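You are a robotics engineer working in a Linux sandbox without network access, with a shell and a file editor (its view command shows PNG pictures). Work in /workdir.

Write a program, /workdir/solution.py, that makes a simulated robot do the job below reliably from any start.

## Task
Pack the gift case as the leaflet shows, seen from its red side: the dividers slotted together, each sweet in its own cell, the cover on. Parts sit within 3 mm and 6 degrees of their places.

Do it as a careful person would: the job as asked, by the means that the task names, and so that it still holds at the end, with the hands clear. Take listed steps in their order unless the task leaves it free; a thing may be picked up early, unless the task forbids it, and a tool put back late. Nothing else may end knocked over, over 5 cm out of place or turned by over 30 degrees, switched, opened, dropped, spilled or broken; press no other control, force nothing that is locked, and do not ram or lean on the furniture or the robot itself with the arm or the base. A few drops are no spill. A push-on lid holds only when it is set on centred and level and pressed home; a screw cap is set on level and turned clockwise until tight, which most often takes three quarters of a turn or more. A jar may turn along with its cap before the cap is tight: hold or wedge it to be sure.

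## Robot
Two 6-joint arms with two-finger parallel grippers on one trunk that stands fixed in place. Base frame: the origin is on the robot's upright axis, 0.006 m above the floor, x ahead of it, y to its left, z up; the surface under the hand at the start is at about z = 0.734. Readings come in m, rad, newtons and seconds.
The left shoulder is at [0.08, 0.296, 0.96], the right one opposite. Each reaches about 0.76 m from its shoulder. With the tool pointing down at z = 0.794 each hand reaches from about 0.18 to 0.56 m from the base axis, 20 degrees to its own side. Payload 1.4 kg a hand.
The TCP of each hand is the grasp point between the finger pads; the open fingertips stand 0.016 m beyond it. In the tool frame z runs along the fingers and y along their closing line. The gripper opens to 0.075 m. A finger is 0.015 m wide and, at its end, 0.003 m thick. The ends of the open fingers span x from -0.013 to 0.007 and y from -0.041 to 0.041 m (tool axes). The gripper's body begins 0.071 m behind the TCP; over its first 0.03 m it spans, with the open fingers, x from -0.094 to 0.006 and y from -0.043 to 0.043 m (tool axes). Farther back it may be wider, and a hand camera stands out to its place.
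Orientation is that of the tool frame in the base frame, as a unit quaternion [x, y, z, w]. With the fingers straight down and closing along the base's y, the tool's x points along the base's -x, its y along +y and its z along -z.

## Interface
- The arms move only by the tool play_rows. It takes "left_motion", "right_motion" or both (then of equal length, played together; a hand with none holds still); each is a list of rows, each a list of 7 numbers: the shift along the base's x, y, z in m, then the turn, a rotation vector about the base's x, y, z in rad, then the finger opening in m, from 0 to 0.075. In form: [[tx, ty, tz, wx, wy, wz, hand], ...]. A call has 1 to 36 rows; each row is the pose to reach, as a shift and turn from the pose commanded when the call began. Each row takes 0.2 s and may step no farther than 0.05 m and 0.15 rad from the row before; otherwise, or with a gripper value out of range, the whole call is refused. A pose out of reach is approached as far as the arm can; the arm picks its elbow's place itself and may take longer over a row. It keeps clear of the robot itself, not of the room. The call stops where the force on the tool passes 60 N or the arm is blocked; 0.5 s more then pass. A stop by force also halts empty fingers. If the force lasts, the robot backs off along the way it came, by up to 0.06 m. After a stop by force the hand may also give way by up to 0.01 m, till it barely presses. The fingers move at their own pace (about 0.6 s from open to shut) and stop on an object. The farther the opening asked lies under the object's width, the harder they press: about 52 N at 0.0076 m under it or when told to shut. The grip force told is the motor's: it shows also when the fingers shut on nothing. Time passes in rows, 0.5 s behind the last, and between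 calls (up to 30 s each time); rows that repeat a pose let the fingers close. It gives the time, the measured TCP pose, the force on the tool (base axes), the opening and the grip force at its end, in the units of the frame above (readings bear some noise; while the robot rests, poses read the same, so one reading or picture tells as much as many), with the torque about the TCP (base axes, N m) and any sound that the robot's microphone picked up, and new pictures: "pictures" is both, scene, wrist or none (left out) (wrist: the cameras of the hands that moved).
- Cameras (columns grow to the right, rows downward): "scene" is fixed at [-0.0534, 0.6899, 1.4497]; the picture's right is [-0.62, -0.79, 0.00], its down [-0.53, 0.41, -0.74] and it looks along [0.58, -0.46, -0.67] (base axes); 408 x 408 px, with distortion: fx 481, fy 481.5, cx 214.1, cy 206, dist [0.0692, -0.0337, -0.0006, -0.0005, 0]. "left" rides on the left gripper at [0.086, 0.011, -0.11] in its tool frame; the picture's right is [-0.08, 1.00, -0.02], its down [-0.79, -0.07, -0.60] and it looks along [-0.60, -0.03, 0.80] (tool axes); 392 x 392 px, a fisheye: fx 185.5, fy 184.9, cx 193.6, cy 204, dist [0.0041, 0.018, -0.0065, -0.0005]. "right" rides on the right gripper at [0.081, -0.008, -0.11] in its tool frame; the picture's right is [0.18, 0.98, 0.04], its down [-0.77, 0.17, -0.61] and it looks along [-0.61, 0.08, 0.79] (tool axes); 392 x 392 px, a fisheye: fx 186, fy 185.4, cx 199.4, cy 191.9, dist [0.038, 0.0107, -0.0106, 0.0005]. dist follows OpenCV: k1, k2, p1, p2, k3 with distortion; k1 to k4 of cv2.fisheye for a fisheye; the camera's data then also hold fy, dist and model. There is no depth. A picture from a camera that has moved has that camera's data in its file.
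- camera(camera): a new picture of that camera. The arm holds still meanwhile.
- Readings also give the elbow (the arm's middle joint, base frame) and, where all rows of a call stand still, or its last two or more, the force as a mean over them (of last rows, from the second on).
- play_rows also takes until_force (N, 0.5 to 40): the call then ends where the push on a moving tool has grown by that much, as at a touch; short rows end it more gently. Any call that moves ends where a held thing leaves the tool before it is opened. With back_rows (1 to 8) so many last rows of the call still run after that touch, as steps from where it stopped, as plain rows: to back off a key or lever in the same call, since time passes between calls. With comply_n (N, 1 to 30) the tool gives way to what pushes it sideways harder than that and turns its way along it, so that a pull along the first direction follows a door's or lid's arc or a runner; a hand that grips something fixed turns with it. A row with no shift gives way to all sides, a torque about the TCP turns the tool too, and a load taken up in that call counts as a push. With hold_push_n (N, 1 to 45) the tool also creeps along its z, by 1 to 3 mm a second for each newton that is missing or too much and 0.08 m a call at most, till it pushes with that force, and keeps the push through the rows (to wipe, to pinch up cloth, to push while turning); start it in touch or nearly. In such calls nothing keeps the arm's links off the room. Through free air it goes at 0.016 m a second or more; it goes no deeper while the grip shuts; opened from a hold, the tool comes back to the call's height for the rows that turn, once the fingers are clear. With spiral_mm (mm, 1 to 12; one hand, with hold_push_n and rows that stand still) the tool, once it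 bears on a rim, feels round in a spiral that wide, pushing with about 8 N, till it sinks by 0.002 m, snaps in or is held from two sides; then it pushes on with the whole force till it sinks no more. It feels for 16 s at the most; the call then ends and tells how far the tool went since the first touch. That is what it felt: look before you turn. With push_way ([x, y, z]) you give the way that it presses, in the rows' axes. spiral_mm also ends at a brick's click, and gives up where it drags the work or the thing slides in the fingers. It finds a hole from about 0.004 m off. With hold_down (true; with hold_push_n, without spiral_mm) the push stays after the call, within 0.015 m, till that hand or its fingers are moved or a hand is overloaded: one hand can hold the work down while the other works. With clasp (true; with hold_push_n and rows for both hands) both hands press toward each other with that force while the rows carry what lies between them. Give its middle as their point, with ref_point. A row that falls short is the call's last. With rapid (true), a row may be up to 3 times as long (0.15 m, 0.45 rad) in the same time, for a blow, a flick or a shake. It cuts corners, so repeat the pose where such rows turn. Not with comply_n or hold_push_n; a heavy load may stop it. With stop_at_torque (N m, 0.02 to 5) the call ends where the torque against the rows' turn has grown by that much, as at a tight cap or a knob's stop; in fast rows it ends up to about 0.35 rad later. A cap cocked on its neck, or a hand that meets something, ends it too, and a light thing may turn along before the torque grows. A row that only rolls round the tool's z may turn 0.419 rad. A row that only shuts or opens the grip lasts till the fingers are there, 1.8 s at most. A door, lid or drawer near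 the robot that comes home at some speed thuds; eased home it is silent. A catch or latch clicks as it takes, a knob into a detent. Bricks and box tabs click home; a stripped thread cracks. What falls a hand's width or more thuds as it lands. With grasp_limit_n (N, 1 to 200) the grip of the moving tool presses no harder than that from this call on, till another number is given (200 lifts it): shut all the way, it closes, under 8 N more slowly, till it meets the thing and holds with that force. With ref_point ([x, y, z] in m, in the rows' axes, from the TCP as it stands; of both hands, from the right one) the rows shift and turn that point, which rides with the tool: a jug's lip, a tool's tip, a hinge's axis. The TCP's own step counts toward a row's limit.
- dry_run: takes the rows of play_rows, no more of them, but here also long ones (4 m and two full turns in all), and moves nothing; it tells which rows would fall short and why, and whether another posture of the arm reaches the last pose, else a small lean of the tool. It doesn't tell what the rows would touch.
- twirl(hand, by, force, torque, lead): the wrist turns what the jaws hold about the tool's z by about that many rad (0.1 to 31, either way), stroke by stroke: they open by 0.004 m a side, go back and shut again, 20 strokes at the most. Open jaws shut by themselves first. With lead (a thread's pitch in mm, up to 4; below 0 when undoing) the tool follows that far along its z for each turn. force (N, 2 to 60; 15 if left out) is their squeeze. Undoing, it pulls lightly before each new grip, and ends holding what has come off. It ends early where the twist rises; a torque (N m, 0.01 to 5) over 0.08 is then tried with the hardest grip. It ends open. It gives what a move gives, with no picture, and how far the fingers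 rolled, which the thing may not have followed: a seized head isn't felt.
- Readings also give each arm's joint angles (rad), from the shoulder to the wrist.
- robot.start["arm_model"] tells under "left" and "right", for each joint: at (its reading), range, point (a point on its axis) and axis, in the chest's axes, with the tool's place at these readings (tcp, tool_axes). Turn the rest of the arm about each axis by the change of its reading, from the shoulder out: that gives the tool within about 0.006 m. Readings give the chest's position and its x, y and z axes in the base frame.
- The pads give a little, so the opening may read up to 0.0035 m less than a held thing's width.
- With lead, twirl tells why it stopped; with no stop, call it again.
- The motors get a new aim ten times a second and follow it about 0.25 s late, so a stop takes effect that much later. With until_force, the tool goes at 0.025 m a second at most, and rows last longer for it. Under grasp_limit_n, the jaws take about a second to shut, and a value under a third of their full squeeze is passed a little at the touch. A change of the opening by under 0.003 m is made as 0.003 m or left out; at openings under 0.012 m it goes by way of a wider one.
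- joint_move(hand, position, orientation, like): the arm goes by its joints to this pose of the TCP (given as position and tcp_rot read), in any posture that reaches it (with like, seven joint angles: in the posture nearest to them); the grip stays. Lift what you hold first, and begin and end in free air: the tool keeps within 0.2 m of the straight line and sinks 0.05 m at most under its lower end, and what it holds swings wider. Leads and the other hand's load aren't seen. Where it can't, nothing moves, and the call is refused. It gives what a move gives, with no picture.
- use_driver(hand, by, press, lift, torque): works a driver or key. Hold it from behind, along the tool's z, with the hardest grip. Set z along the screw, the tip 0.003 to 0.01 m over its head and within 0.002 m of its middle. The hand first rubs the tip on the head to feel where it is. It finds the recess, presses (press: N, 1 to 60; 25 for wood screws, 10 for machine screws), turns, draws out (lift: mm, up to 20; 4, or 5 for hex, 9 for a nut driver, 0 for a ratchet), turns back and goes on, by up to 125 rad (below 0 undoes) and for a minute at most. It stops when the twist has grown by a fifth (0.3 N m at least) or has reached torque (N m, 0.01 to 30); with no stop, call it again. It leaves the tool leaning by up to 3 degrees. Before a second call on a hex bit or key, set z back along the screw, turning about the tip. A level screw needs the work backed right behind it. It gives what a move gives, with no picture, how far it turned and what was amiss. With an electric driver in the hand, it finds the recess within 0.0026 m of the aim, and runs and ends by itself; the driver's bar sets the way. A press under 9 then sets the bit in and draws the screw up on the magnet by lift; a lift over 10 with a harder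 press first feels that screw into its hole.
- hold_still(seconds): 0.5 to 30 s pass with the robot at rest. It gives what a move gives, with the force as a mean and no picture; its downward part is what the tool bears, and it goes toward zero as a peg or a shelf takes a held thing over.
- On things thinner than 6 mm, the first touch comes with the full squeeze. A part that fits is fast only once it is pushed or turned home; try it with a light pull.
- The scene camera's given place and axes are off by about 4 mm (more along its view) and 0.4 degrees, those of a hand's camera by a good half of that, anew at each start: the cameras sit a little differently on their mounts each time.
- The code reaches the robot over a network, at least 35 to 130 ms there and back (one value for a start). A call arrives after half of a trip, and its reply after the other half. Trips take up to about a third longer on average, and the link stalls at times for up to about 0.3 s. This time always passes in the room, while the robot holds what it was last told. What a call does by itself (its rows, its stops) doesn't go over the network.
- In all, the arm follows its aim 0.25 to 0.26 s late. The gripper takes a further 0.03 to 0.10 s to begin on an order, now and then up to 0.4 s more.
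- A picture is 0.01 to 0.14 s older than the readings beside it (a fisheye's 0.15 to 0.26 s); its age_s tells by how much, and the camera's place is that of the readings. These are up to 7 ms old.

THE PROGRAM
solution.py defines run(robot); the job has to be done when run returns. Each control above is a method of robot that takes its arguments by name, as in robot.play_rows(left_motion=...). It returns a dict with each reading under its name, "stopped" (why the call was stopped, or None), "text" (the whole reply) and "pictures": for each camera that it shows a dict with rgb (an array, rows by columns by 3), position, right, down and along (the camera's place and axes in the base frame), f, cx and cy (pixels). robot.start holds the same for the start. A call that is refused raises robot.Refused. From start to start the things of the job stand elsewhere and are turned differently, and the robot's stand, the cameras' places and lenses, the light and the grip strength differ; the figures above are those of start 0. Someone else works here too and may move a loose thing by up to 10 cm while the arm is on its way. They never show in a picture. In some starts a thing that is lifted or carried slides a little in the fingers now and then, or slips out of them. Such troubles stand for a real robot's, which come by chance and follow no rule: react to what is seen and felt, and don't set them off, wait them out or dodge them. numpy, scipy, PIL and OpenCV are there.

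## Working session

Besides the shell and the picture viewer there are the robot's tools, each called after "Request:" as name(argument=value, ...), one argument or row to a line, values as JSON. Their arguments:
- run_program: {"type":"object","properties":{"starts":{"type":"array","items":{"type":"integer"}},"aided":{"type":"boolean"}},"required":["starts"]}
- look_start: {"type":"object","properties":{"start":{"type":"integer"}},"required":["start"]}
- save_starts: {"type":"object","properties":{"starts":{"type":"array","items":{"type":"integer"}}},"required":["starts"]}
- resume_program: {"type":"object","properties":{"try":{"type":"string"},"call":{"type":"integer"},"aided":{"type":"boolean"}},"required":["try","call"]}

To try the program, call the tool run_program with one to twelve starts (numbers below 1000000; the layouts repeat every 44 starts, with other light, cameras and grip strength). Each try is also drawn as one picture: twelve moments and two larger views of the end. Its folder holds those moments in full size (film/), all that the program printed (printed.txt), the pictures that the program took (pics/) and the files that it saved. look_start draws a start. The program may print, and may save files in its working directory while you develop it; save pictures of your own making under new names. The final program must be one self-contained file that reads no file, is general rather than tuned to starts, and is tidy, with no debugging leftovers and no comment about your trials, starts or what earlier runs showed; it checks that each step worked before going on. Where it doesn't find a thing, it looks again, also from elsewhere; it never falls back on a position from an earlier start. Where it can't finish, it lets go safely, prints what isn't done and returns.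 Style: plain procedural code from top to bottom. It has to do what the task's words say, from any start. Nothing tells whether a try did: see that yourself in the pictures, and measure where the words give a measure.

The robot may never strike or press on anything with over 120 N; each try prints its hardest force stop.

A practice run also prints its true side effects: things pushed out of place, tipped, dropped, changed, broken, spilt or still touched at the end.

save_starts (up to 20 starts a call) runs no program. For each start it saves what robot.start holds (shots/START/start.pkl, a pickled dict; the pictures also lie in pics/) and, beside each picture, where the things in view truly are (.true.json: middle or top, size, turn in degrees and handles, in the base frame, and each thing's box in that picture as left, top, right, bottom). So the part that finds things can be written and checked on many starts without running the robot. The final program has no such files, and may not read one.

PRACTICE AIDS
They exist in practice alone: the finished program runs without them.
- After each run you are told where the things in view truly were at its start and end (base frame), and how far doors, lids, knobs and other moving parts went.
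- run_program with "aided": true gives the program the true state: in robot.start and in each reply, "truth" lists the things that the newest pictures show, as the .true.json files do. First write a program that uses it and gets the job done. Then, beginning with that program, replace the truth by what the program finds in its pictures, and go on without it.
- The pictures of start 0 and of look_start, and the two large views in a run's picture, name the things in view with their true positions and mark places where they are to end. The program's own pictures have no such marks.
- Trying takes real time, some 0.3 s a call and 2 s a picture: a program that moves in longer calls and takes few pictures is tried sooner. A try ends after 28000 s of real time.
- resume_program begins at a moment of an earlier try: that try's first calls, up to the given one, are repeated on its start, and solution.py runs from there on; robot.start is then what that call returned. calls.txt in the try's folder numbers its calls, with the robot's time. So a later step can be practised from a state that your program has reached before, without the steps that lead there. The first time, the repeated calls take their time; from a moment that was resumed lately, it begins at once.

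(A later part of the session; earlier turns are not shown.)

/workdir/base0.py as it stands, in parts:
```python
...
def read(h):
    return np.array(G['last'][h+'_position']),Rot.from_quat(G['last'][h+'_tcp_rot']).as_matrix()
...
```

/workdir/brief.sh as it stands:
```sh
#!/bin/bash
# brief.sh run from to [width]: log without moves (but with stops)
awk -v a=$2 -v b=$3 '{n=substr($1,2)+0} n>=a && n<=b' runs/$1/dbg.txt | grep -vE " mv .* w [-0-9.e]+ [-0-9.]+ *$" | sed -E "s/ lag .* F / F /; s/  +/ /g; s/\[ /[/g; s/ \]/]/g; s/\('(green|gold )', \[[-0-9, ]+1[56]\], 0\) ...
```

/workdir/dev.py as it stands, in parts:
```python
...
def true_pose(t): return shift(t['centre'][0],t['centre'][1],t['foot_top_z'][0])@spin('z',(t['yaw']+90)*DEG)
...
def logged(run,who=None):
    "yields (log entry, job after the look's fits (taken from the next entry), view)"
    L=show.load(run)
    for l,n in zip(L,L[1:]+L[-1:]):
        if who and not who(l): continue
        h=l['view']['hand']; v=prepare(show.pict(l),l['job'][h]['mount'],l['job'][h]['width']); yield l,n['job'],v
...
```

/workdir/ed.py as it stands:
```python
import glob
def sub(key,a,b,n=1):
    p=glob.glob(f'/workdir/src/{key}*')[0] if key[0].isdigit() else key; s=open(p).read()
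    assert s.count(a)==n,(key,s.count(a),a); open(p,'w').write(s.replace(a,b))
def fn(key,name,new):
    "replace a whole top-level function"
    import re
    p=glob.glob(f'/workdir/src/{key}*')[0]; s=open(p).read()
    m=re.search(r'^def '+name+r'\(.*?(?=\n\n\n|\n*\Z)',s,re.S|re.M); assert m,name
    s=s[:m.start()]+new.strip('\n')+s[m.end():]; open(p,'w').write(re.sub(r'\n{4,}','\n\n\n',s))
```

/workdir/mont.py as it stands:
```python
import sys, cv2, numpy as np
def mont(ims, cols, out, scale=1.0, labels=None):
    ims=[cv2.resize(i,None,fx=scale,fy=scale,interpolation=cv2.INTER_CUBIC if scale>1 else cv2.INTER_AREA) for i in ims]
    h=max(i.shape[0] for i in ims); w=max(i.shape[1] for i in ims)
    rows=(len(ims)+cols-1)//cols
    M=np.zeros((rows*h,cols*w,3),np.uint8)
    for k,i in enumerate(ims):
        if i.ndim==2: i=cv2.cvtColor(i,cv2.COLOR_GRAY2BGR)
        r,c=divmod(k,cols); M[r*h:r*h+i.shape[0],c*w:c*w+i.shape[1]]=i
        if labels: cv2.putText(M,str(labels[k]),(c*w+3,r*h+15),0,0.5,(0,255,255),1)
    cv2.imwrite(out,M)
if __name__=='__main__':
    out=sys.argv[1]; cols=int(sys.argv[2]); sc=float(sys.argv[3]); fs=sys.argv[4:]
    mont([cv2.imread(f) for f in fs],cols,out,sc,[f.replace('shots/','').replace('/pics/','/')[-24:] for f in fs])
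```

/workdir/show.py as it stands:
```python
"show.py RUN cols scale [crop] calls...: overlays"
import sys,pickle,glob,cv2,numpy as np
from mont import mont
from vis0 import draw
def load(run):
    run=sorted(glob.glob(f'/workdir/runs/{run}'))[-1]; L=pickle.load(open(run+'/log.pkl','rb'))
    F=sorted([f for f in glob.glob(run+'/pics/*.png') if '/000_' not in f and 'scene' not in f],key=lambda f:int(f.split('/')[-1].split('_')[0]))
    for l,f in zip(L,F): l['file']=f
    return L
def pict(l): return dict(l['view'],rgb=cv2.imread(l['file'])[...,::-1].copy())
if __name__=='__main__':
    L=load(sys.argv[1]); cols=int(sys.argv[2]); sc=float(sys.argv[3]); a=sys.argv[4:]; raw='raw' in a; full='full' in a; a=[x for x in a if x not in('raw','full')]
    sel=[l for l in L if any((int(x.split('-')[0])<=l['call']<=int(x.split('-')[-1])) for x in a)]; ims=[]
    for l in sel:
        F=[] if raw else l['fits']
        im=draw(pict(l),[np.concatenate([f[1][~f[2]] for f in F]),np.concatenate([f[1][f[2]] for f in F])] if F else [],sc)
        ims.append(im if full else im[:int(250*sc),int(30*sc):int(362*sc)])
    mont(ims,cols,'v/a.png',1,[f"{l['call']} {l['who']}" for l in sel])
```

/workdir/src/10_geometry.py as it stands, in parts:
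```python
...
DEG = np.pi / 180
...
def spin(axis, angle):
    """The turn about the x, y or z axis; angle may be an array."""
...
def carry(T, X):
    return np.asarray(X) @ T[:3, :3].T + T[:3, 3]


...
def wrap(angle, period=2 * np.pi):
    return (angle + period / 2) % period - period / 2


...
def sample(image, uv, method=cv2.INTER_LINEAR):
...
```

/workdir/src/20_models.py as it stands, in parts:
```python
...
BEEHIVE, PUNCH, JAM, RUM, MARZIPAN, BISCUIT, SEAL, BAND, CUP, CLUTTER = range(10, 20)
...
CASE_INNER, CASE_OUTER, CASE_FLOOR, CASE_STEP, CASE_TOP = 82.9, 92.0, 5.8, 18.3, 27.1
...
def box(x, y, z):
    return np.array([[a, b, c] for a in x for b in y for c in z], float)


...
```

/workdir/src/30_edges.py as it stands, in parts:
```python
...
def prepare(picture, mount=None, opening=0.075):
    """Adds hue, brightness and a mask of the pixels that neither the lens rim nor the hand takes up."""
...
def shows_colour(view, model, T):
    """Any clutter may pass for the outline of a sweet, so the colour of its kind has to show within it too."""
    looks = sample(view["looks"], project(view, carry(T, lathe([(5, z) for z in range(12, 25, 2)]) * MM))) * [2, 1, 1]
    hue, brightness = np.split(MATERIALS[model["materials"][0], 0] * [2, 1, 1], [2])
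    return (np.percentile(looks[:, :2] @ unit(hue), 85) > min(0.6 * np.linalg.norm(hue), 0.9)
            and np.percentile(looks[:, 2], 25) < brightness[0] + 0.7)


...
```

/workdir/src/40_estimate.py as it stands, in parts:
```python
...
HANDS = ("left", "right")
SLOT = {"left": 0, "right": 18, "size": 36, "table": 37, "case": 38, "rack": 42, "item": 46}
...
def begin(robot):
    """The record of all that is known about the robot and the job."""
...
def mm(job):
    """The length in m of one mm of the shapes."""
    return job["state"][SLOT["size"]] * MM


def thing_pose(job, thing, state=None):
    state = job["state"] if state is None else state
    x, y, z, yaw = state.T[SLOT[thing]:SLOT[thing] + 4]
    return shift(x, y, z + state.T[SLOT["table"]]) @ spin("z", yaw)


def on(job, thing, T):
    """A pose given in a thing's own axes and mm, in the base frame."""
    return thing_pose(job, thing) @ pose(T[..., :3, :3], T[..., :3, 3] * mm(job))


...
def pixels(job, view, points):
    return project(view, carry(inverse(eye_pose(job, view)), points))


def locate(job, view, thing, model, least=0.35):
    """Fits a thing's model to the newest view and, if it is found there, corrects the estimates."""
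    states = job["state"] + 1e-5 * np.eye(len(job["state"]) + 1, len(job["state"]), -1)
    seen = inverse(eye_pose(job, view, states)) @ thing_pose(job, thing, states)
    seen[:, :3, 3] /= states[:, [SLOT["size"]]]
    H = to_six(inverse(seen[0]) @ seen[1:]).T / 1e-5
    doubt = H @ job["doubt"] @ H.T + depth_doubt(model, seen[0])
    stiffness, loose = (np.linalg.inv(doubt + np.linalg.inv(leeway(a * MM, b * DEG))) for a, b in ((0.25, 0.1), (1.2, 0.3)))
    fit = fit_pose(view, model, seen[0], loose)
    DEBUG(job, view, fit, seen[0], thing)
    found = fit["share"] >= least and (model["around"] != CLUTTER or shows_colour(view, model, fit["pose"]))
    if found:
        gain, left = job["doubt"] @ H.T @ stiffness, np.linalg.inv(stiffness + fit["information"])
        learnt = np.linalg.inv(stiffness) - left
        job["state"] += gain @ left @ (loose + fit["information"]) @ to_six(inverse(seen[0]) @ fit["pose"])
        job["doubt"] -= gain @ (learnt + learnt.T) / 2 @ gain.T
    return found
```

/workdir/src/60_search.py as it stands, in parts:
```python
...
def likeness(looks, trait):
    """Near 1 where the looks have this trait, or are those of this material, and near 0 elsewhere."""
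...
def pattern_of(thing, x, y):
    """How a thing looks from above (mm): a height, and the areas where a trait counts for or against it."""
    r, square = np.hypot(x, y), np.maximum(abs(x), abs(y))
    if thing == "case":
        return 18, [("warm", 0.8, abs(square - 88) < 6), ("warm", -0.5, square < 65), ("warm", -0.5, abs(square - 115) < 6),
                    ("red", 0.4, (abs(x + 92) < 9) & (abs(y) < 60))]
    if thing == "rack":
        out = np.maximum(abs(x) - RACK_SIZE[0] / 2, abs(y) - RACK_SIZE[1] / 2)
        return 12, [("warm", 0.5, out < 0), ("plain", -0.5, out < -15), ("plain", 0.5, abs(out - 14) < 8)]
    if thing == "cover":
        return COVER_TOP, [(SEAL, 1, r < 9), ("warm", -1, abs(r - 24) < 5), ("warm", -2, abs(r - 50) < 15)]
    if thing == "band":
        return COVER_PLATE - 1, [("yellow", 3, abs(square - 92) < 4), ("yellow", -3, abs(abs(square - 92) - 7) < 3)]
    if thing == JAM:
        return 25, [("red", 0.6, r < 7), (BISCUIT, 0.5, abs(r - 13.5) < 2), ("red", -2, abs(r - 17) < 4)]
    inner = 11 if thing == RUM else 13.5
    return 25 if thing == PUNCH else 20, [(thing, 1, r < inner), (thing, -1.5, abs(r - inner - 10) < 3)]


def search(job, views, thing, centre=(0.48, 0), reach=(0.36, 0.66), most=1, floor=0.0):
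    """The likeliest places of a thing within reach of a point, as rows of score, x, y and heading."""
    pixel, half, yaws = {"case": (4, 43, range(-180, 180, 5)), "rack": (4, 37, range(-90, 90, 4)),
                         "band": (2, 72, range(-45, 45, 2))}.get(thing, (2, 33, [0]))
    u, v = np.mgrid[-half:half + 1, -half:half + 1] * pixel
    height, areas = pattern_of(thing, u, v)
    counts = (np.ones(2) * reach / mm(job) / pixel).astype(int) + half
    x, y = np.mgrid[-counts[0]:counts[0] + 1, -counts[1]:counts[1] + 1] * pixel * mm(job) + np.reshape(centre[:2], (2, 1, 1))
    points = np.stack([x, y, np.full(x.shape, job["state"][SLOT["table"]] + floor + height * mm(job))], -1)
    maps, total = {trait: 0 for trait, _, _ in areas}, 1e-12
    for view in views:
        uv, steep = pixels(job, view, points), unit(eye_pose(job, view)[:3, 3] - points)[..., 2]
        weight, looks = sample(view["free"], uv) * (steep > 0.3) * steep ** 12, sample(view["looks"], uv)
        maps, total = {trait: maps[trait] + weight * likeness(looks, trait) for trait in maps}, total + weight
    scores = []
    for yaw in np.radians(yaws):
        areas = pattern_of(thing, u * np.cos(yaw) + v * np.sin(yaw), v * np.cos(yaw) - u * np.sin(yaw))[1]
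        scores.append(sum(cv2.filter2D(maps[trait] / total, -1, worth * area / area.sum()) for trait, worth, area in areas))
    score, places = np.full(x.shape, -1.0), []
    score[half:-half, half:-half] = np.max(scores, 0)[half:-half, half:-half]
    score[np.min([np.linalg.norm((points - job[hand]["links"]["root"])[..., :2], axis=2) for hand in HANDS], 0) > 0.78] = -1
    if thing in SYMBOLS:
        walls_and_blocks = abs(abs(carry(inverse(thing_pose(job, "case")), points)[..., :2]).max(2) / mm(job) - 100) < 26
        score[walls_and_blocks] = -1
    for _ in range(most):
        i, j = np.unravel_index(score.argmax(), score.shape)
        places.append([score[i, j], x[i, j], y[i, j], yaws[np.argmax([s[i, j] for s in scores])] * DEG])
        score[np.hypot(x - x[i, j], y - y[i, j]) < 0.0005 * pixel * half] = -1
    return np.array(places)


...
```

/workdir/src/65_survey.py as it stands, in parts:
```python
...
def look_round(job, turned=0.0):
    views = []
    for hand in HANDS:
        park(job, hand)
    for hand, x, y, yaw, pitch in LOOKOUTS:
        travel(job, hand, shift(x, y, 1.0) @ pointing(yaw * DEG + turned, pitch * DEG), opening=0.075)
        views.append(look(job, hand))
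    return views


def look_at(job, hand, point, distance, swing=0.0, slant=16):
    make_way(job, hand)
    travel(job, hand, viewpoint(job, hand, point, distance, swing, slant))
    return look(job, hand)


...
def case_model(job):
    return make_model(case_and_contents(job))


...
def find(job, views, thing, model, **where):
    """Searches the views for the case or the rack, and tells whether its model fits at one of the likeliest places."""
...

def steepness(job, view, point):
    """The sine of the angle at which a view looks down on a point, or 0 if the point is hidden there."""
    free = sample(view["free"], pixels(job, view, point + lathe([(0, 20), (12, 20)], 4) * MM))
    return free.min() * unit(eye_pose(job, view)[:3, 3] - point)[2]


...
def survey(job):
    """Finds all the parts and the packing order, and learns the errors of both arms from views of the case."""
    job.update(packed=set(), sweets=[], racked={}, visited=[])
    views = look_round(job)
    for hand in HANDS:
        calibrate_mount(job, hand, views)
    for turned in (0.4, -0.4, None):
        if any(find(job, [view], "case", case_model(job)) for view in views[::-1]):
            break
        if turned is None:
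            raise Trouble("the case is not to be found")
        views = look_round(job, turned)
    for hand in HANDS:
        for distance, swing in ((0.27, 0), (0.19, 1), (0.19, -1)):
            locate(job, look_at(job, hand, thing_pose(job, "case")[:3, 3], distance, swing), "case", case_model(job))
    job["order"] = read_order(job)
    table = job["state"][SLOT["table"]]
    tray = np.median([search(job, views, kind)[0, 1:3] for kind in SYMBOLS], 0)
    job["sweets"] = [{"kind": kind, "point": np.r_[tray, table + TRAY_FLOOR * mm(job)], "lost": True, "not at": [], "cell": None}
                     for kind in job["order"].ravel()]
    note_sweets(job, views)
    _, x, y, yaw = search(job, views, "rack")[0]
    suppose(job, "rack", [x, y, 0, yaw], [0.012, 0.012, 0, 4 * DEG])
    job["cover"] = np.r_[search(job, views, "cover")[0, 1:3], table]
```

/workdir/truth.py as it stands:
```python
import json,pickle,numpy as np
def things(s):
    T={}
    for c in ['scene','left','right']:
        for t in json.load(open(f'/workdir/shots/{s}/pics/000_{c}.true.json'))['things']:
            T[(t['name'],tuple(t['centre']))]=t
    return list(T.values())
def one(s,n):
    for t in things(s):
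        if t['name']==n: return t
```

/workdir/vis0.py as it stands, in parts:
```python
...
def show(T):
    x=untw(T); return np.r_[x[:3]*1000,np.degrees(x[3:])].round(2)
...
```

View /workdir/v/a.png

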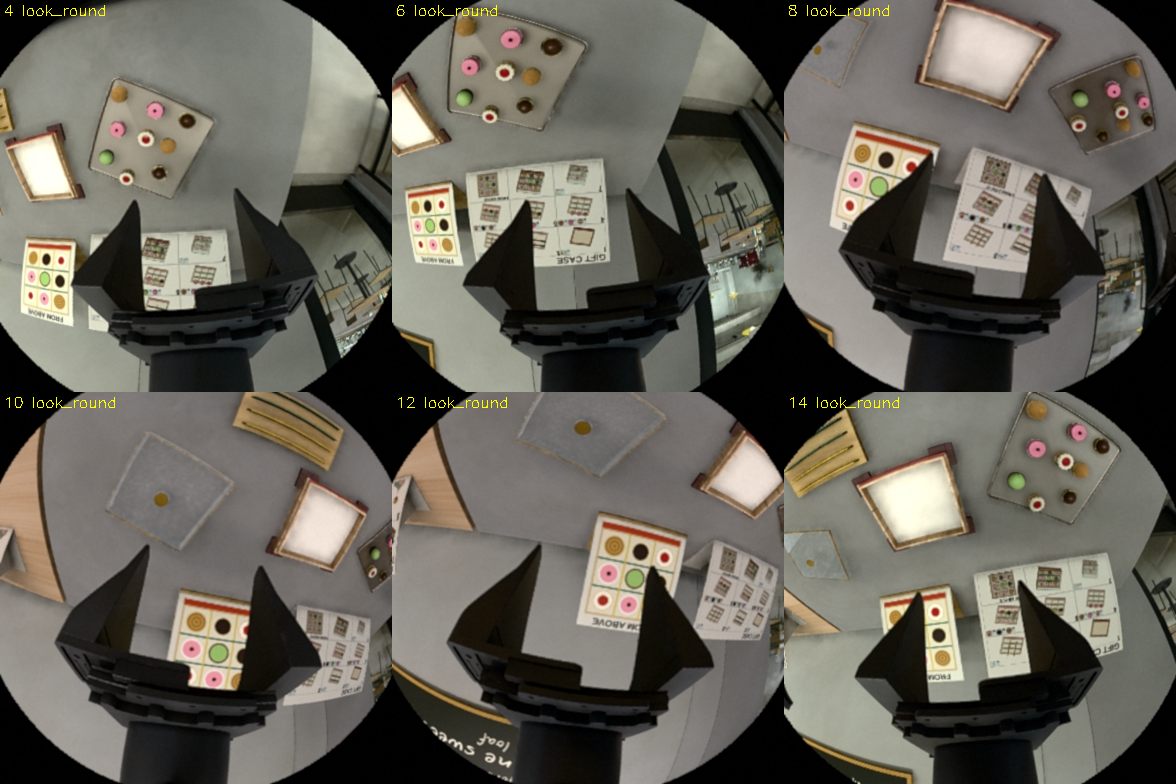

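```bash
cd /workdir; cat x.py dbg.py | head -90
```

```text
def TRUE(n,k=0): return DSTATE['truth'][n][k]
def INCASE(t):
    c=TRUE('gift case'); W=shift(*c['centre'][:2],c['foot_top_z'][0])@spin('z',(c['yaw']+90)*DEG); return carry(inverse(W),t['centre'])/(c['size'][0]/184)
def REL(names):
    if 'gift case' not in DSTATE['truth']: return []
    return [(t['name'][:5],(INCASE(t).round(1) if names==[''] else INCASE(t).round().astype(int)).tolist(),t['tilt']) for n in DSTATE['truth'] for t in DSTATE['truth'][n] if any(x in n for x in names) and abs(INCASE(t)).max()<100]
def NEAR(p):
    if 'gift case' not in DSTATE['truth']: return ''
    t=min([t for n in DSTATE['truth'] for t in DSTATE['truth'][n] if n[:3] in ('bee','pun','jam','rum','mar')],key=lambda t:np.linalg.norm(t['centre']-p)); return (t['name'][:5],INCASE(t).round(1).tolist(),t['tilt'])
import pickle, copy, sys, time
np.set_printoptions(precision=2, suppress=True, linewidth=220)
DLOG = []; DMOV = []; DTXT = []; DSTATE = {"call": 0, "truth": {}, "t0": time.process_time()}
def SIX(T): return (to_six(T) * [1000, 1000, 1000, 57.3, 57.3, 57.3]).round(2)
def SAY(*a): DTXT.append(f'[{DSTATE["call"]}] ' + " ".join(f"{x:.4g}" if isinstance(x, float) else str(x) for x in a))
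def DEBUG(job, *a):
    who = sys._getframe(1).f_code.co_name
    if who == "play":
        h, r, aim = a; f = sys._getframe(2); names = []
        while f and len(names) < 2: names.append(f.f_code.co_name); f = f.f_back
        DMOV.append((h, job[h]["joints"], joints_for(job[h]["links"], aim)[0], r[h + "_ft_force"], r[h + "_ft_torque"]))
        SAY("  mv", h[0], "<".join(names), (tool_pose(job, h)[:3, 3] * 1000).round(1), "lag", ((read_pose(r, h) - aim)[:3, 3] * 1000).round(1), ((job[h]["joints"] - joints_for(job[h]["links"], aim)[0]) * 1000).round().astype(int), "F", r[h + "_ft_force"], "w", r[h + "_grip_width"], r[h + "_gripper_force"], r["stopped"] or "", *[l for l in r["text"].split("\n") if not l.startswith(("left", "right", "chest", "clock", "truth"))])
    elif who == "look":
        v = a[0]
        DLOG.append(dict(call=DSTATE["call"], who=sys._getframe(2).f_code.co_name, view={k: x for k, x in v.items() if k not in ("image", "looks", "free", "rgb")}, job=copy.deepcopy({k: x for k, x in job.items() if k not in ("robot", "views")}), truth=DSTATE.get("last"), fits=[]))
    elif len(a) == 4 and isinstance(a[1], dict) and "share" in a[1]:
        v, f, T0, thing = a
        SAY("  fit", thing, round(float(f["share"]), 2), len(f.get("near", [])), SIX(inverse(T0) @ f["pose"]))
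        if "edges" in f and DLOG: DLOG[-1]["fits"].append((thing, project(v, carry(f["pose"], f["edges"]["points"])).astype(np.float32), f["near"] > 0.2, f["pose"], T0))
    else: SAY(*a)
class Spy:
    def __init__(s, r): s.r = r; s.start = r.start; s.Refused = r.Refused; s.note(r.start)
    def note(s, r):
        if r.get("truth"):
            DSTATE["last"] = r["truth"]
            for n in {t["name"] for t in r["truth"]}: DSTATE["truth"][n] = [t for t in r["truth"] if t["name"] == n]
    def __getattr__(s, n):
        def f(**k):
            DSTATE["call"] += 1; r = getattr(s.r, n)(**k); s.note(r); return r
        return f
_run = run
def run(robot):
    try: _run(Spy(robot))
    finally:
        SAY("cpu", time.process_time() - DSTATE["t0"])
        open("dbg.txt", "w").write("\n".join(DTXT) + "\n"); pickle.dump(DLOG, open("log.pkl", "wb")); pickle.dump(DMOV, open("mov.pkl", "wb"))
```

```bash
cd /workdir && cat > t36.py <<'E'
# case detector margins
exec(open('dev.py').read())
import os,json,types,copy
def DEBUG(job,*a): pass
def dataset():
    if os.path.exists('/tmp/case_ds.pkl'): return pickle.load(open('/tmp/case_ds.pkl','rb'))
    D=[]
    for s in sorted(map(int,os.listdir('shots'))):
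        st=pickle.load(open(f'shots/{s}/start.pkl','rb')); job=begin(types.SimpleNamespace(start=st)); job['robot']=None
        for h in HANDS:
            T=[t for t in json.load(open(f'shots/{s}/pics/000_{h}.true.json'))['things'] if t['name']=='gift case']
            if not T: continue
            v=prepare(st['pictures'][h],job[h]['mount'],0.075); v.update(hand=h,joints=job[h]['joints'])
            c=T[0]; P=carry(true_pose(c),box((-.1,0,.1),(-.1,0,.1),[.02]))
            if sample(v['free'],pixels(job,v,P)).mean()>0.85: D.append((f's{s}{h[0]}',job,[v],c))
    seen=set()
    for run in sorted(glob.glob('runs/0[3-9]*'))[::-1]:
        s=run.split('start')[1]
        if not os.path.exists(run+'/log.pkl') or s in seen: continue
        L=show.load(run[5:])
        if not any(l['who']=='read_order' for l in L): continue
        V=list(logged(run[5:],lambda l:l['who']=='look_round' and l['call']<16)); job=V[-1][0]['job']
        C=[t for l,_,_ in V for t in l['truth'] or [] if t['name']=='gift case']
        if not C: continue
        seen.add(s)
        for h in HANDS: job[h]['mount']=V[-1][1][h]['mount']
        D.append((f'r{s}',job,[v for _,_,v in V],C[0]))
    pickle.dump(D,open('/tmp/case_ds.pkl','wb'))
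    return D
def margins(D,pick):
    R=[]
    for name,job,views,c in D:
        P=search(job,pick(views),'case',most=3); d=np.linalg.norm(P[:,1:3]-c['centre'][:2],axis=1); ok=(d<0.04)&(abs(wrap(P[:,3]-(c['yaw']+90)*DEG,2*np.pi))<0.2)
        R.append((max(P[ok,0],default=0),max(P[~ok,0],default=0),name))
    a=np.array([r[:2] for r in R]); R.sort(key=lambda r:r[0]-max(r[1],0.25))
    print(len(a),'true',np.percentile(a[:,0],[0,2,10,50]).round(2),'false',np.percentile(a[:,1],[50,90,98,100]).round(2),' '.join(f'{n}:{t:.2f}/{f:.2f}' for t,f,n in R[:9]))
if __name__=='__main__':
    D=dataset(); RR=[d for d in D if d[0][0]=='r']
    margins([d for d in D if d[0][0]=='s'],lambda v:v); margins(RR,lambda v:v[-1:]); margins(RR,lambda v:v[2:3]); margins(RR,lambda v:v)
E
time python3 t36.py; df -h /tmp /workdir | tail -2
```

```text
34 true [0.   0.   0.   0.79] false [0.53 0.82 1.   1.04] s33l:0.00/1.04 s42l:0.00/0.98 s1l:0.00/0.91 s6l:0.00/0.82 s100l:0.00/0.80 s37l:0.00/0.80 s12l:0.00/0.79 s101l:0.00/0.73 s20l:0.00/0.68
29 true [0.37 0.43 0.54 0.79] false [0.45 0.58 0.68 0.69] r11:0.48/0.57 r17:0.37/0.35 r16:0.71/0.69 r26:0.54/0.43 r23:0.70/0.57 r19:0.52/0.38 r0:0.67/0.52 r5:0.82/0.67 r13:0.81/0.57
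29 true [0.   0.   0.   0.75] false [0.53 0.62 0.76 0.9 ] r10:0.00/0.90 r20:0.00/0.56 r17:0.00/0.56 r12:0.00/0.52 r19:0.00/0.50 r0:0.60/0.55 r18:0.55/0.49 r11:0.71/0.61 r42:0.67/0.56
29 true [0.35 0.36 0.37 0.59] false [0.4  0.53 0.6  0.62] r10:0.37/0.41 r17:0.37/0.38 r19:0.37/0.38 r11:0.35/0.35 r18:0.53/0.50 r20:0.43/0.39 r8:0.41/0.37 r23:0.67/0.62 r3:0.50/0.43
/dev/vda        252G  6.8G   75G   9% /
/dev/vda        252G  6.8G   75G   9% /
real	3m15.740s
user	3m9.861s
sys	0m6.189s
```

```bash
cd /workdir && sed -n 75,143p src/20_models.py | head -45; nproc; cat > t37.py <<'E'
exec(open('t36.py').read().split("if __name__")[0])
D=dataset(); ims=[];lab=[]
for name,job,views,c in D:
    if name[0]!='r': continue
    v=views[-1]; u,w=np.mgrid[-80:80,-80:80]*0.002
    P=np.stack([c['centre'][0]-u,c['centre'][1]-w,np.full(u.shape,0.734+0.018)],-1)
    ims.append(np.ascontiguousarray(sample(v['rgb'],pixels(job,v,P))[...,::-1])); lab.append(name)
mont(ims,8,'v/a.png',1,lab)
E
python3 t37.py
```

```text
def mitred_walls(profile, materials):
    wall = np.array([[-r, s * r, z] for r, z in profile for s in (1, -1)], float)
    return [(carry(spin("z", k * np.pi / 2), wall), material) for k, material in enumerate(materials)]


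def case_solids():
    """The case and the corner blocks that hold it: the origin is on the table, x points away from the red side."""
    rim = [(CASE_INNER, 3), (CASE_INNER, CASE_TOP), (86.6, CASE_TOP), (88, 25.1), (88, 3)]
    step = [(r, z) for r in (88, CASE_OUTER) for z in (CASE_FLOOR, CASE_STEP)]
    foot = [(r, z) for r in (88, CASE_OUTER) for z in (0, CASE_FLOOR)]
    solids = mitred_walls(rim, [WOOD] * 4) + mitred_walls(step, [RED] + [WOOD] * 3) + mitred_walls(foot, [WOOD] * 4)
    solids.append((box((-CASE_INNER, CASE_INNER), (-CASE_INNER, CASE_INNER), (0, CASE_FLOOR)), LINING))
    block = [(box((64, 106), (92, 106), (0, 10)), OTHER), (box((92, 106), (64, 106), (0, 10)), OTHER)]
    return solids + [solid for k in range(4) for solid in placed(block, spin("z", k * np.pi / 2))]


def divider_solids(material):
    """A divider along x, its origin in the middle of its lower edge; green is notched above, gold below."""
    end, half, thick = DIVIDER_LENGTH[material] / 2, DIVIDER_HEIGHT / 2, (-DIVIDER_THICKNESS / 2, DIVIDER_THICKNESS / 2)
    whole, notched = ((0, half), (half, 2 * half)) if material == GREEN else ((half, 2 * half), (0, half))
    near, far = (CELL - NOTCH) / 2, (CELL + NOTCH) / 2
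    pieces = [box(x, thick, notched) for x in ((-end, -far), (-near, near), (far, end))]
    return [(corners, material) for corners in pieces + [box((-end, end), thick, whole)]]


def slot_pose(slot):
    return shift(RACK_SLOTS[slot], 0, RACK_SEAT) @ spin("z", np.pi / 2)


def rack_solids():
    x, y, z = RACK_SIZE
    return [(box((-x / 2, x / 2), (-y / 2, y / 2), (0, z)), RACK)]


def sweet_solids(kind):
    """The part of a sweet that tells its kind, and its cup or base."""
    arc = np.radians([-25, 0, 20, 40, 60, 80])
    parts = {BEEHIVE: [([(17.8, 0.8), (17.5, 5.9), (15.6, 12.9), (11.8, 20.9), (7, 26.9), (3.5, 30)], BEEHIVE)],
             PUNCH: [([(15.6, 10), (15.6, 22.4), (14.1, 23.9)], PUNCH), ([(14.8, 0), (16.8, 11)], CUP)],
             JAM: [([(9.15, 15), (9.15, 21.5)], JAM), ([(17.05, 10.2), (17.05, 13)], JAM),
                   ([(16.2, 0), (17, 3), (17, 18.45), (15.95, 21.45)], CUP)],
             RUM: [(zip(13.6 * np.cos(arc), 14.8 + 14.3 * np.sin(arc)), RUM), ([(15, 0), (17.05, 13.8)], CUP)],
             MARZIPAN: [(zip(16.3 * np.cos(arc), 14.5 + 15.4 * np.sin(arc)), MARZIPAN), ([(15, 0), (17.9, 11.3)], CUP)]}[kind]
    return [(lathe(profile), material) for profile, material in parts]

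2
```

View /workdir/v/a.png

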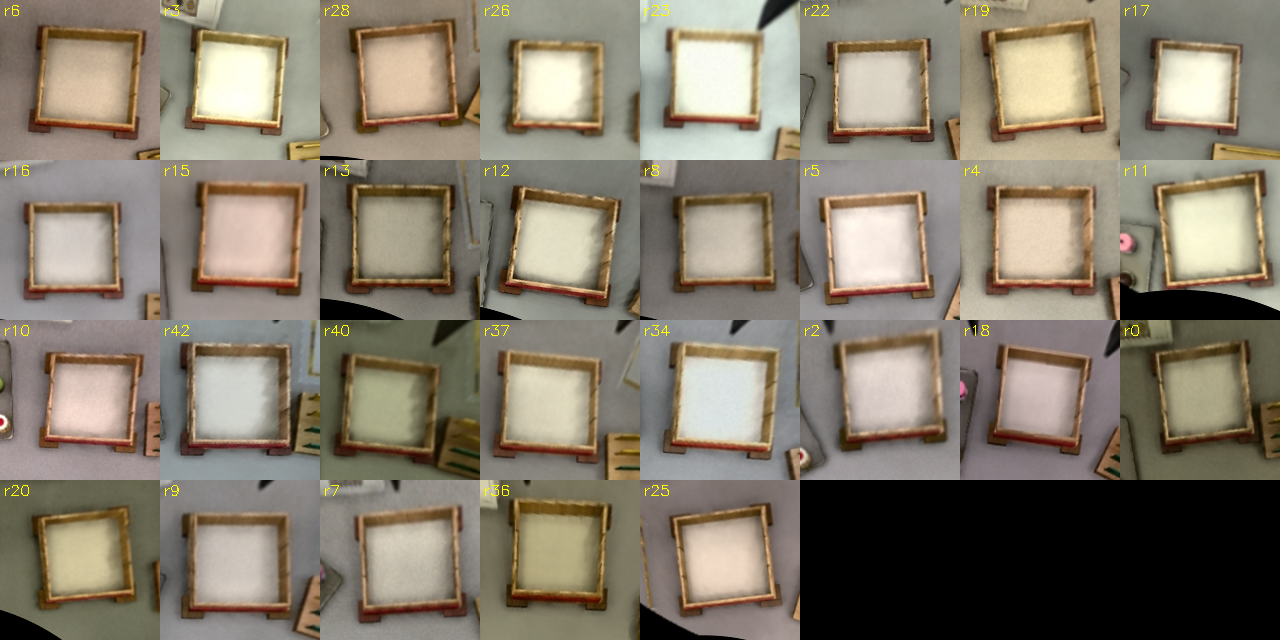

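```bash
cd /workdir && cat > /tmp/e.py <<'E'
from ed import *
sub('60','''        return 18, [("warm", 0.8, abs(square - 88) < 6), ("warm", -0.5, square < 65), ("warm", -0.5, abs(square - 115) < 6),
                    ("red", 0.4, (abs(x + 92) < 9) & (abs(y) < 60))]''','''        return 18, [("warm", 1, abs(square - 88) < 6), ("warm", -0.7, square < 68), ("warm", -0.7, abs(square - 115) < 6)]''')
sub('60','''"case": (4, 43, range(-180, 180, 5))''','''"case": (4, 47, range(-45, 45, 5))''')
sub('60','''    scores = []
    for yaw in np.radians(yaws):
        areas = pattern_of(thing, u * np.cos(yaw) + v * np.sin(yaw), v * np.cos(yaw) - u * np.sin(yaw))[1]
''','''    scores, shapes = [], np.outer(np.exp(1j * np.radians(yaws)), (0.9, 0.96, 1.02, 1.08) if thing == "case" else 1).ravel()
    for shape in shapes:
        areas = pattern_of(thing, ((u + 1j * v) / shape).real, ((u + 1j * v) / shape).imag)[1]
''')
sub('60','''yaws[np.argmax([s[i, j] for s in scores])] * DEG])''','''np.angle(shapes[np.argmax([s[i, j] for s in scores])])])''')
sub('65','''def steepness(job, view, point):''','''def find_case(job, view):
    """Searches a view for the case, then checks from near by with both arms, which also shows their errors and its red side."""
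    before, views = {key: job[key].copy() for key in ("state", "doubt")}, []
    if find(job, [view], "case", case_model(job)):
        for hand in HANDS:
            for distance, swing in ((0.27, 0), (0.19, 1), (0.19, -1)):
                view = look_at(job, hand, thing_pose(job, "case")[:3, 3], distance, swing)
                views += [view] * locate(job, view, "case", case_model(job))
    if len(views) < 4:
        job.update(before)
        return False
    strip = box([1 - CASE_OUTER], range(-55, 56, 5), [CASE_STEP - 1]) * mm(job)
    sides = np.array([carry(on(job, "case", spin("z", k * np.pi / 2)), strip) for k in range(4)])
    redness = sum(likeness(sample(view["looks"], pixels(job, view, sides)), "red").mean(1) for view in views)
    DEBUG(job, "red", redness)
    job["state"][SLOT["case"] + 3] += redness.argmax() * np.pi / 2
    return True


def steepness(job, view, point):''')
sub('65','''        if any(find(job, [view], "case", case_model(job)) for view in views[::-1]):''','''        if any(find_case(job, view) for view in views[::-1]):''')
sub('65','''    for hand in HANDS:
        for distance, swing in ((0.27, 0), (0.19, 1), (0.19, -1)):
            locate(job, look_at(job, hand, thing_pose(job, "case")[:3, 3], distance, swing), "case", case_model(job))
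    job["order"]''','''    job["order"]''')
sub('65','''Finds all the parts and the packing order, and learns the errors of both arms from views of the case.''','''Finds all the parts and the packing order.''')
sub('40','''    found = fit["share"] >= least and (model["around"] != CLUTTER or shows_colour(view, model, fit["pose"]))''','''    found = bool(fit["share"] >= least and (model["around"] != CLUTTER or shows_colour(view, model, fit["pose"])))''')
E
python3 /tmp/e.py 2>&1 || PYTHONPATH=. python3 /tmp/e.py; sed -i 's/\*DEG,2\*np.pi))<0.2/*DEG,np.pi\/2))<0.2/' t36.py; time python3 t36.py
cat > t38.py <<'E'
exec(open('dev.py').read())
import os
seen=set()
for run in sorted(glob.glob('runs/0[3-9]*'))[::-1]:
    s=run.split('start')[1]
    if not os.path.exists(run+'/log.pkl') or s in seen: continue
    L=show.load(run[5:]); R=[l for l in L if l['who']=='read_order']
    if not R: continue
    seen.add(s); job=R[0]['job']; views=[v for _,_,v in logged(run[5:],lambda l:l['who']=='look_at' and l['call']<R[0]['call'])]
    strip = box([1 - CASE_OUTER], range(-55, 56, 5), [CASE_STEP - 1]) * mm(job)
    sides = np.array([carry(on(job, "case", spin("z", k * np.pi / 2)), strip) for k in range(4)])
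    print(s,sum(likeness(sample(view["looks"], pixels(job, view, sides)), "red").mean(1) for view in views).round(1),end='; ')
E
python3 t38.py
```

```text
34 true [0.   0.   0.   0.74] false [0.33 0.88 0.92 0.92] s108l:0.00/0.92 s33l:0.00/0.92 s6l:0.00/0.92 s88r:0.00/0.88 s20l:0.00/0.88 s1l:0.00/0.86 s42l:0.00/0.86 s37l:0.00/0.86 s111l:0.00/0.78
29 true [0.61 0.69 0.81 0.89] false [0.33 0.37 0.42 0.44] r0:0.61/0.31 r17:0.75/0.30 r4:0.81/0.35 r5:0.83/0.36 r40:0.89/0.41 r18:0.86/0.37 r10:0.83/0.32 r2:0.81/0.29 r28:0.85/0.33
29 true [0.   0.   0.45 0.87] false [0.32 0.45 0.82 0.87] r10:0.00/0.87 r12:0.00/0.78 r19:0.00/0.69 r17:0.56/0.29 r42:0.77/0.34 r0:0.76/0.33 r40:0.82/0.38 r22:0.74/0.29 r5:0.89/0.38
29 true [0.33 0.33 0.39 0.57] false [0.26 0.3  0.31 0.32] r10:0.33/0.17 r19:0.34/0.25 r12:0.34/0.19 r8:0.41/0.20 r36:0.48/0.30 r0:0.44/0.23 r17:0.44/0.22 r28:0.52/0.32 r2:0.48/0.24
6 [3. 0. 0. 0.]; 3 [3.8 0.  0.  0. ]; 28 [3.6 0.  0.  0. ]; 26 [2.9 0.  0.  0. ]; 23 [4.7 0.  0.  0. ]; 22 [3.8 0.  0.  0. ]; 19 [1.6 0.  0.  0. ]; 17 [0.  0.  0.1 0. ]; 16 [3.4 0.  0.  0. ]; 15 [3.9 0.  0.  0. ]; 13 [3.4 0.  0.  0. ]; 12 [2.8 0.  0.  0. ]; 8 [2.8 0.  0.  0. ]; 5 [3.5 0.  0.  0. ]; 4 [3.5 0.  0.  0. ]; 11 [2.5 0.  0.  0. ]; 10 [3.3 0.  0.  0. ]; 42 [3.7 0.  0.  0. ]; 40 [4.3 0.  0.  0. ]; 37 [3.8 0.  0.  0. ]; 34 [4. 0. 0. 0.]; 2 [4.9 0.  0.  0. ]; 18 [5. 0. 0. 0.]; 0 [4.4 0.  0.  0. ]; 20 [2.8 0.  0.  0. ]; 9 [3.8 0.  0.  0. ]; 7 [4.7 0.  0.  0. ]; 36 [3.7 0.  0.  0. ]; 25 [2.2 0.  0.  0. ]; 
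real	1m47.899s
user	1m42.455s
sys	0m5.332s
```

```bash
cd /workdir && ./brief.sh 048_start19 30 135 170 | grep -v "fit \(case\|rack\)" | head -100
```

```text
[30] card 0.7613 [12 13 10 13 14 11 10 11 12]
[30] sweet 10 0.7359 [60.88 -107.0]
[30] sweet 10 0.7368 [12.6 -109.17]
[30] sweet 11 0.9083 [-62.98 0.]
[30] sweet 11 0.8928 [92.37 0.]
[30] sweet 12 1.037 [-31.49 -98.6]
[30] sweet 12 1.06 [-54.5 67.1]
[30] sweet 13 0.9614 [77.68 46.1]
[30] sweet 13 0.9567 [14.7 77.68]
[30] sweet 14 0.8411 [0. -8.4]
[30] STEP green divider
[30] plan right 3.283 [58.08 0. 28.1 -0. -175.0 -0.] [0. 0. 180. 0.]
[32] find rack 0.8272 0.375 -0.3149 -0.4538
[32] slots {0: 4, 1: 4, 2: 5, 3: 5}
[32] plan right 3.286 [58.07 0. 28.1 -0. -175.0 -0.] [0. 0. 180. 0.]
[46] fit held 0.92 74 [0.2 0.5 0.0 -0.1 0.0 -0.5]
[46] try
[47] off [-5. 0. 0. 25.36 37.3] [0 0 0 0 0] 0 [-7.4 -2.5 -1.3 29.4 40.0]
[48] off [-5. 0. 0. 25.36 37.3] [0 0 0 0 0] 0.1171 [-5.8 3.3 3.0 25.1 36.3]
[49] off [-5. 0. 0. 25.36 37.3] [0 0 0 0 0] -0.07744 [-4.6 -2.0 -2.0 29. 39.6]
[50] now [-5. 0. 0. 25.36 37.3] [0 0 0 0 0] 0.04568 [-5.1 0.3 0.3 26.7 37.7]
[52] now [-5.57 1.0 1.1 13.6 28.3]
[53] off [0. 0. 0. 13.36 27.3] [0. 1.8 0.6 0. 0.] 0.04568 [3.7 2.3 1.6 14.4 26.3]
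[54] now [0. 0. 0. 13.36 27.3] [0. 1.8 0.6 0. 0.] -0.07299 [4.5 -0.2 -0.9 15.5 27.1]
[55] off [0.5 0. 0. 13.36 19.3] [0. 0. 1.8 0. 0.] -0.07299 [4.2 5.1 3.5 6.6 11.8]
[56] now [0.5 0. 0. 13.36 19.3] [0. 0. 1.8 0. 0.] -0.3312 [2.6 0.2 0.7 9.0 14.4]
[56] result True [('green', [27, 1, 27], 2)]
[57] now [0. 0. 0. 4.74 4.7] [0. 0. 0. 0. 0.] -0.3312 [-0.9 1.2 1.8 -3.2 -0.3]
[63] fit held 0.91 247 [-0.2 -1.1 -0.3 -0.0 -2.3 0.5]
[63] inspect 0.915 [-0.23 -1.1 -0.3 -0.0 -2.3 0.5] []
[65] fit held 0.75 279 [-0.1 -0.6 -2.9 -1.2 2.1 -0.2]
[65] inspect 0.7491 [-0.27 -1.8 -3.2 -1.3 -0.2 0.3] []
[65] plan right 3.274 [58.46 0. 28.2 -0. -175.0 -0.] [180. 0. 180. 0.]
[78] fit held 0.95 75 [0.2 0.6 0.1 -0.1 0.0 -0.4]
[78] try
[79] now [-5. 0. 0. 25.51 37.5] [0 0 0 0 0] 0 [-7.2 -0.9 -0.0 26.5 37.9]
[83] now [-4.48 -0.1 -0.4 13.3 28.6]
[84] now [0. 0. 0. 13.51 27.5] [0. 1.8 0.6 0. 0.] 0 [3.7 1.5 0.8 11.6 24.1]
[85] off [0.5 0. 0. 13.51 19.5] [0. 0. 1.8 0. 0.] 0 [4.3 3.9 2.6 7.5 13.2]
[86] now [0.5 0. 0. 13.51 19.5] [0. 0. 1.8 0. 0.] -0.197 [1.9 1.0 0.8 10.8 16.3]
[86] result True [('green', [27, 1, 31], 2)]
[87] off [0. 0. 0. 6.63 6.6] [0. 0. 0. 0. 0.] -0.197 [-1.9 1.7 2.1 -4.0 -0.6]
[88] now [0. 0. 0. 6.63 6.6] [0. 0. 0. 0. 0.] -0.3137 [-2.1 1.3 1.7 -2.9 0.4]
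[94] fit held 0.91 243 [-0.0 -1.2 -3.1 0.1 -0.4 -0.0]
[94] inspect 0.9136 [-0.09 -1.2 -3.1 0.1 -0.4 -0.0] []
[96] fit held 0.72 279 [-0.4 -0.2 0.5 -1.7 0.4 0.0]
[96] inspect 0.724 [-0.53 -1.4 -2.5 -1.5 0.0 -0.0] []
[96] STEP green divider
[96] plan right 2.503 [-58.72 0. 28.3 0. 175.0 0.] [0. 0. 0. 0.]
[98] find rack 0.855 0.3787 -0.3109 -0.4538
[98] slots {1: 4, 2: 5, 3: 5}
[98] plan right 2.504 [-58.71 0. 28.3 0. 175.0 0.] [0. 0. 0. 0.]
[111] fit held 1 30 [0.21 0.1 -0.0 0.0 -0.0 -0.2]
[111] try
[112] now [-5. 0. 0. 25.58 37.5] [0 0 0 0 0] 0 [-1.7 0.5 0.0 28.7 38.0]
[115] now [-5.59 0.2 0.8 12.5 28.3]
[116] off [0. 0. 0. 13.58 27.5] [0. 1.8 0.6 0. 0.] 0 [6.2 -2.2 -2.8 16.1 26.7]
[117] now [0. 0. 0. 13.58 27.5] [0. 1.8 0.6 0. 0.] 0.1537 [5.2 1.7 0.5 13.6 24.6]
[118] off [0.5 0. 0. 13.58 19.5] [0. 0. 1.8 0. 0.] 0.1537 [6.4 6.2 4.6 8.8 13.5]
[119] off [0.5 0. 0. 13.58 19.5] [0. 0. 1.8 0. 0.] -0.1728 [5.1 3.4 2.3 11.0 15.3]
[120] off [0.5 0. 0. 13.58 19.5] [0. 0. 1.8 0. 0.] -0.3441 [4.5 2.7 1.6 11.6 15.9]
[121] off [0.5 0. 0. 13.58 19.5] [0. 0. 1.8 0. 0.] -0.4781 [4.5 2.1 1.6 12.1 16.3]
[122] now [0.5 0. 0. 13.58 19.5] [0. 0. 1.8 0. 0.] -0.5924 [4.3 1.6 1.3 11.6 15.5]
[122] result True [('green', [-27, 1, 28], 2)]
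[123] off [0. 0. 0. 6.58 6.5] [0. 0. 0. 0. 0.] -0.5924 [1.3 1.4 2.3 -0.0 0.3]
[124] now [0. 0. 0. 6.58 6.5] [0. 0. 0. 0. 0.] -0.706 [1.4 0.4 1.3 -0.1 -0.1]
[129] fit held 0.84 104 [-0.2 -1.1 -1.2 -0.0 -1.2 0.1]
[129] inspect 0.8365 [-0.22 -1.1 -1.2 -0.0 -1.2 0.1] []
[131] fit held 0.75 280 [-0.6 -0.8 -0.2 -2.5 1.1 0.0]
[131] inspect 0.75 [-0.8 -1.9 -1.5 -2.5 -0.0 0.1] []
[131] STEP gold divider
[131] plan right 2.563 [-58.82 0. 28.4 0. 175.0 0.] [0. 0. 0. 0.]
[133] find rack 0.9345 0.3781 -0.3123 -0.4538
[133] slots {2: 5, 3: 5}
[133] plan right 2.563 [-58.82 0. 28.4 0. 175.0 0.] [0. 0. 0. 0.]
```

```bash
cd /workdir; python3 show.py 048_start19 3 1.4 111 129 131; cp v/a.png v/b.png; ./brief.sh 048_start6 55 135 170 | grep -v "fit \(case\|rack\)" | head -60
```

```text
[55] now [0. 0. 0. 4.31 4.3] [0. 0. 0. 0. 0.] -0.171 [-0.3 0.5 0.3 -0.7 -0.2]
[60] fit held 0.89 170 [-0.0 -0.3 -2.2 -1.2 -1.1 -0.3]
[60] inspect 0.8941 [-0.07 -0.3 -2.2 -1.2 -1.1 -0.3] []
[62] fit held 0.73 279 [-0.6 -0.5 1.1 -1.8 1.4 0.1]
[62] inspect 0.7312 [-0.78 -0.8 -1.0 -3.1 0.2 -0.2] []
[62] STEP green divider
[62] plan right 2.494 [-56.34 0. 27.4 0. 175.0 0.] [0. 0. 0. 0.]
[64] find rack 0.9212 0.3043 -0.2133 0.1745
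[64] slots {1: 4, 2: 5, 3: 5}
[64] plan right 2.494 [-56.34 0. 27.4 0. 175.0 0.] [0. 0. 0. 0.]
[77] fit held 0.93 30 [0.4 -0.0 -0.0 0.1 -0.0 0.0]
[77] try
[78] now [-5. 0. 0. 24.7 36.7] [0 0 0 0 0] 0 [-4.68 -0.8 -1.0 26.9 37.5]
[80] now [-4.28 1.2 0.6 12.9 28.1]
[81] now [0. 0. 0. 12.7 26.7] [0. 1.8 0.6 0. 0.] 0 [4.28 -1.0 -1.4 13.0 24.5]
[82] off [0.5 0. 0. 12.7 18.7] [0. 0. 1.8 0. 0.] 0 [3.85 3.8 1.7 11.0 15.8]
[83] now [0.5 0. 0. 12.7 18.7] [0. 0. 1.8 0. 0.] -0.1678 [2.3 0.18 0.0 10.9 15.4]
[83] result True [('green', [-26, 1, 29], 2)]
[84] now [0. 0. 0. 6.19 6.1] [0. 0. 0. 0. 0.] -0.1678 [-1.3 -0.5 -0.5 -0.7 1.2]
[89] fit held 0.8 433 [-0.04 -0.3 -3.9 0.2 -0.1 0.2]
[89] inspect 0.7968 [-0.04 -0.3 -3.9 0.2 -0.1 0.2] []
[91] fit held 0.73 281 [-0.5 -0.5 3.1 -2.4 0.3 -0.0]
[91] inspect 0.726 [-0.6 -0.86 -0.7 -2.1 0.1 0.1] []
[91] STEP gold divider
[91] plan right 2.914 [-57.7 0. 27.3 0. 170.01 0.] [0. 0. 0. 0.]
[93] find rack 0.9942 0.3049 -0.2136 0.1745
[93] slots {2: 5, 3: 5}
[93] plan right 2.913 [-57.7 0. 27.3 0. 170.01 0.] [0. 0. 0. 0.]
[106] fit held 0.79 29 [0.5 -0.0 -0.0 0.0 -0.0 0.0]
[106] try
[107] off [-3. 0. 0. 24.55 34.5] [0 0 0 0 0] 0 [-4.4 3.8 2.9 28.2 36.7]
[108] off [-3. 0. 0. 24.55 34.5] [0 0 0 0 0] -0.2059 [-2.3 -3.3 -2.7 26.0 35.6]
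[109] off [-3. 0. 0. 24.55 34.5] [0 0 0 0 0] -0.02336 [-2.1 -2.5 -1.9 25.0 35.2]
[110] now [-3. 0. 0. 24.55 34.5] [0 0 0 0 0] 0.1105 [-1.6 -1.0 -0.4 27.2 37.1]
[112] now [-2.63 0.3 0.1 18.2 28.1]
[113] now [0. 0. 0. 12.55 20.5] [2 0 0 0 0] 0.1105 [-1.5 0.2 0.0 7.1 16.1]
[114] off [0. 0. 0. 5.27 9.2] [0. 2.5 2.5 0. 0.] 0.1105 [0.5 -3.3 -2.5 -1.3 3.0]
[115] off [0. 0. 0. 5.27 9.2] [0. 2.5 2.5 0. 0.] 0.2867 [0.5 -2.1 -1.9 -0.2 4.5]
[116] now [0. 0. 0. 5.27 9.2] [0. 2.5 2.5 0. 0.] 0.4109 [-0.0 -0.8 -0.4 -0.9 3.3]
[116] result True [('gold ', [0, 28, 18], 1), ('green', [-28, -1, 17], 1)]
[117] now [0 0 0 0 0] [0. 0. 0. 0. 0.] 0.4109 [0.18 0.6 0.0 -1.5 -0.4]
[122] fit held 0.63 267 [0.0 -0.6 0.7 0.8 -1. 0.3]
[122] inspect 0.633 [0.03 -0.6 0.7 0.8 -0.9 0.3] [('green', [-28, -1, 16], 1)]
[124] fit held 0.67 274 [0.4 0.1 -1.5 0.7 0.9 -0.0]
[124] inspect 0.6679 [0.52 -0.4 -0.8 1.5 -0.0 0.3] [('green', [-28, -1, 16], 1)]
[124] STEP gold divider
[124] plan right 2.481 [-56.36 0. 27.5 0. 175.0 0.] [0. 0. 0. 0.]
[126] find rack 0.9924 0.305 -0.2135 0.1745
[126] slots {3: 5}
[126] plan right 2.48 [-56.3 0. 27.5 0. 175.0 0.] [0. 0. 0. 0.]
```

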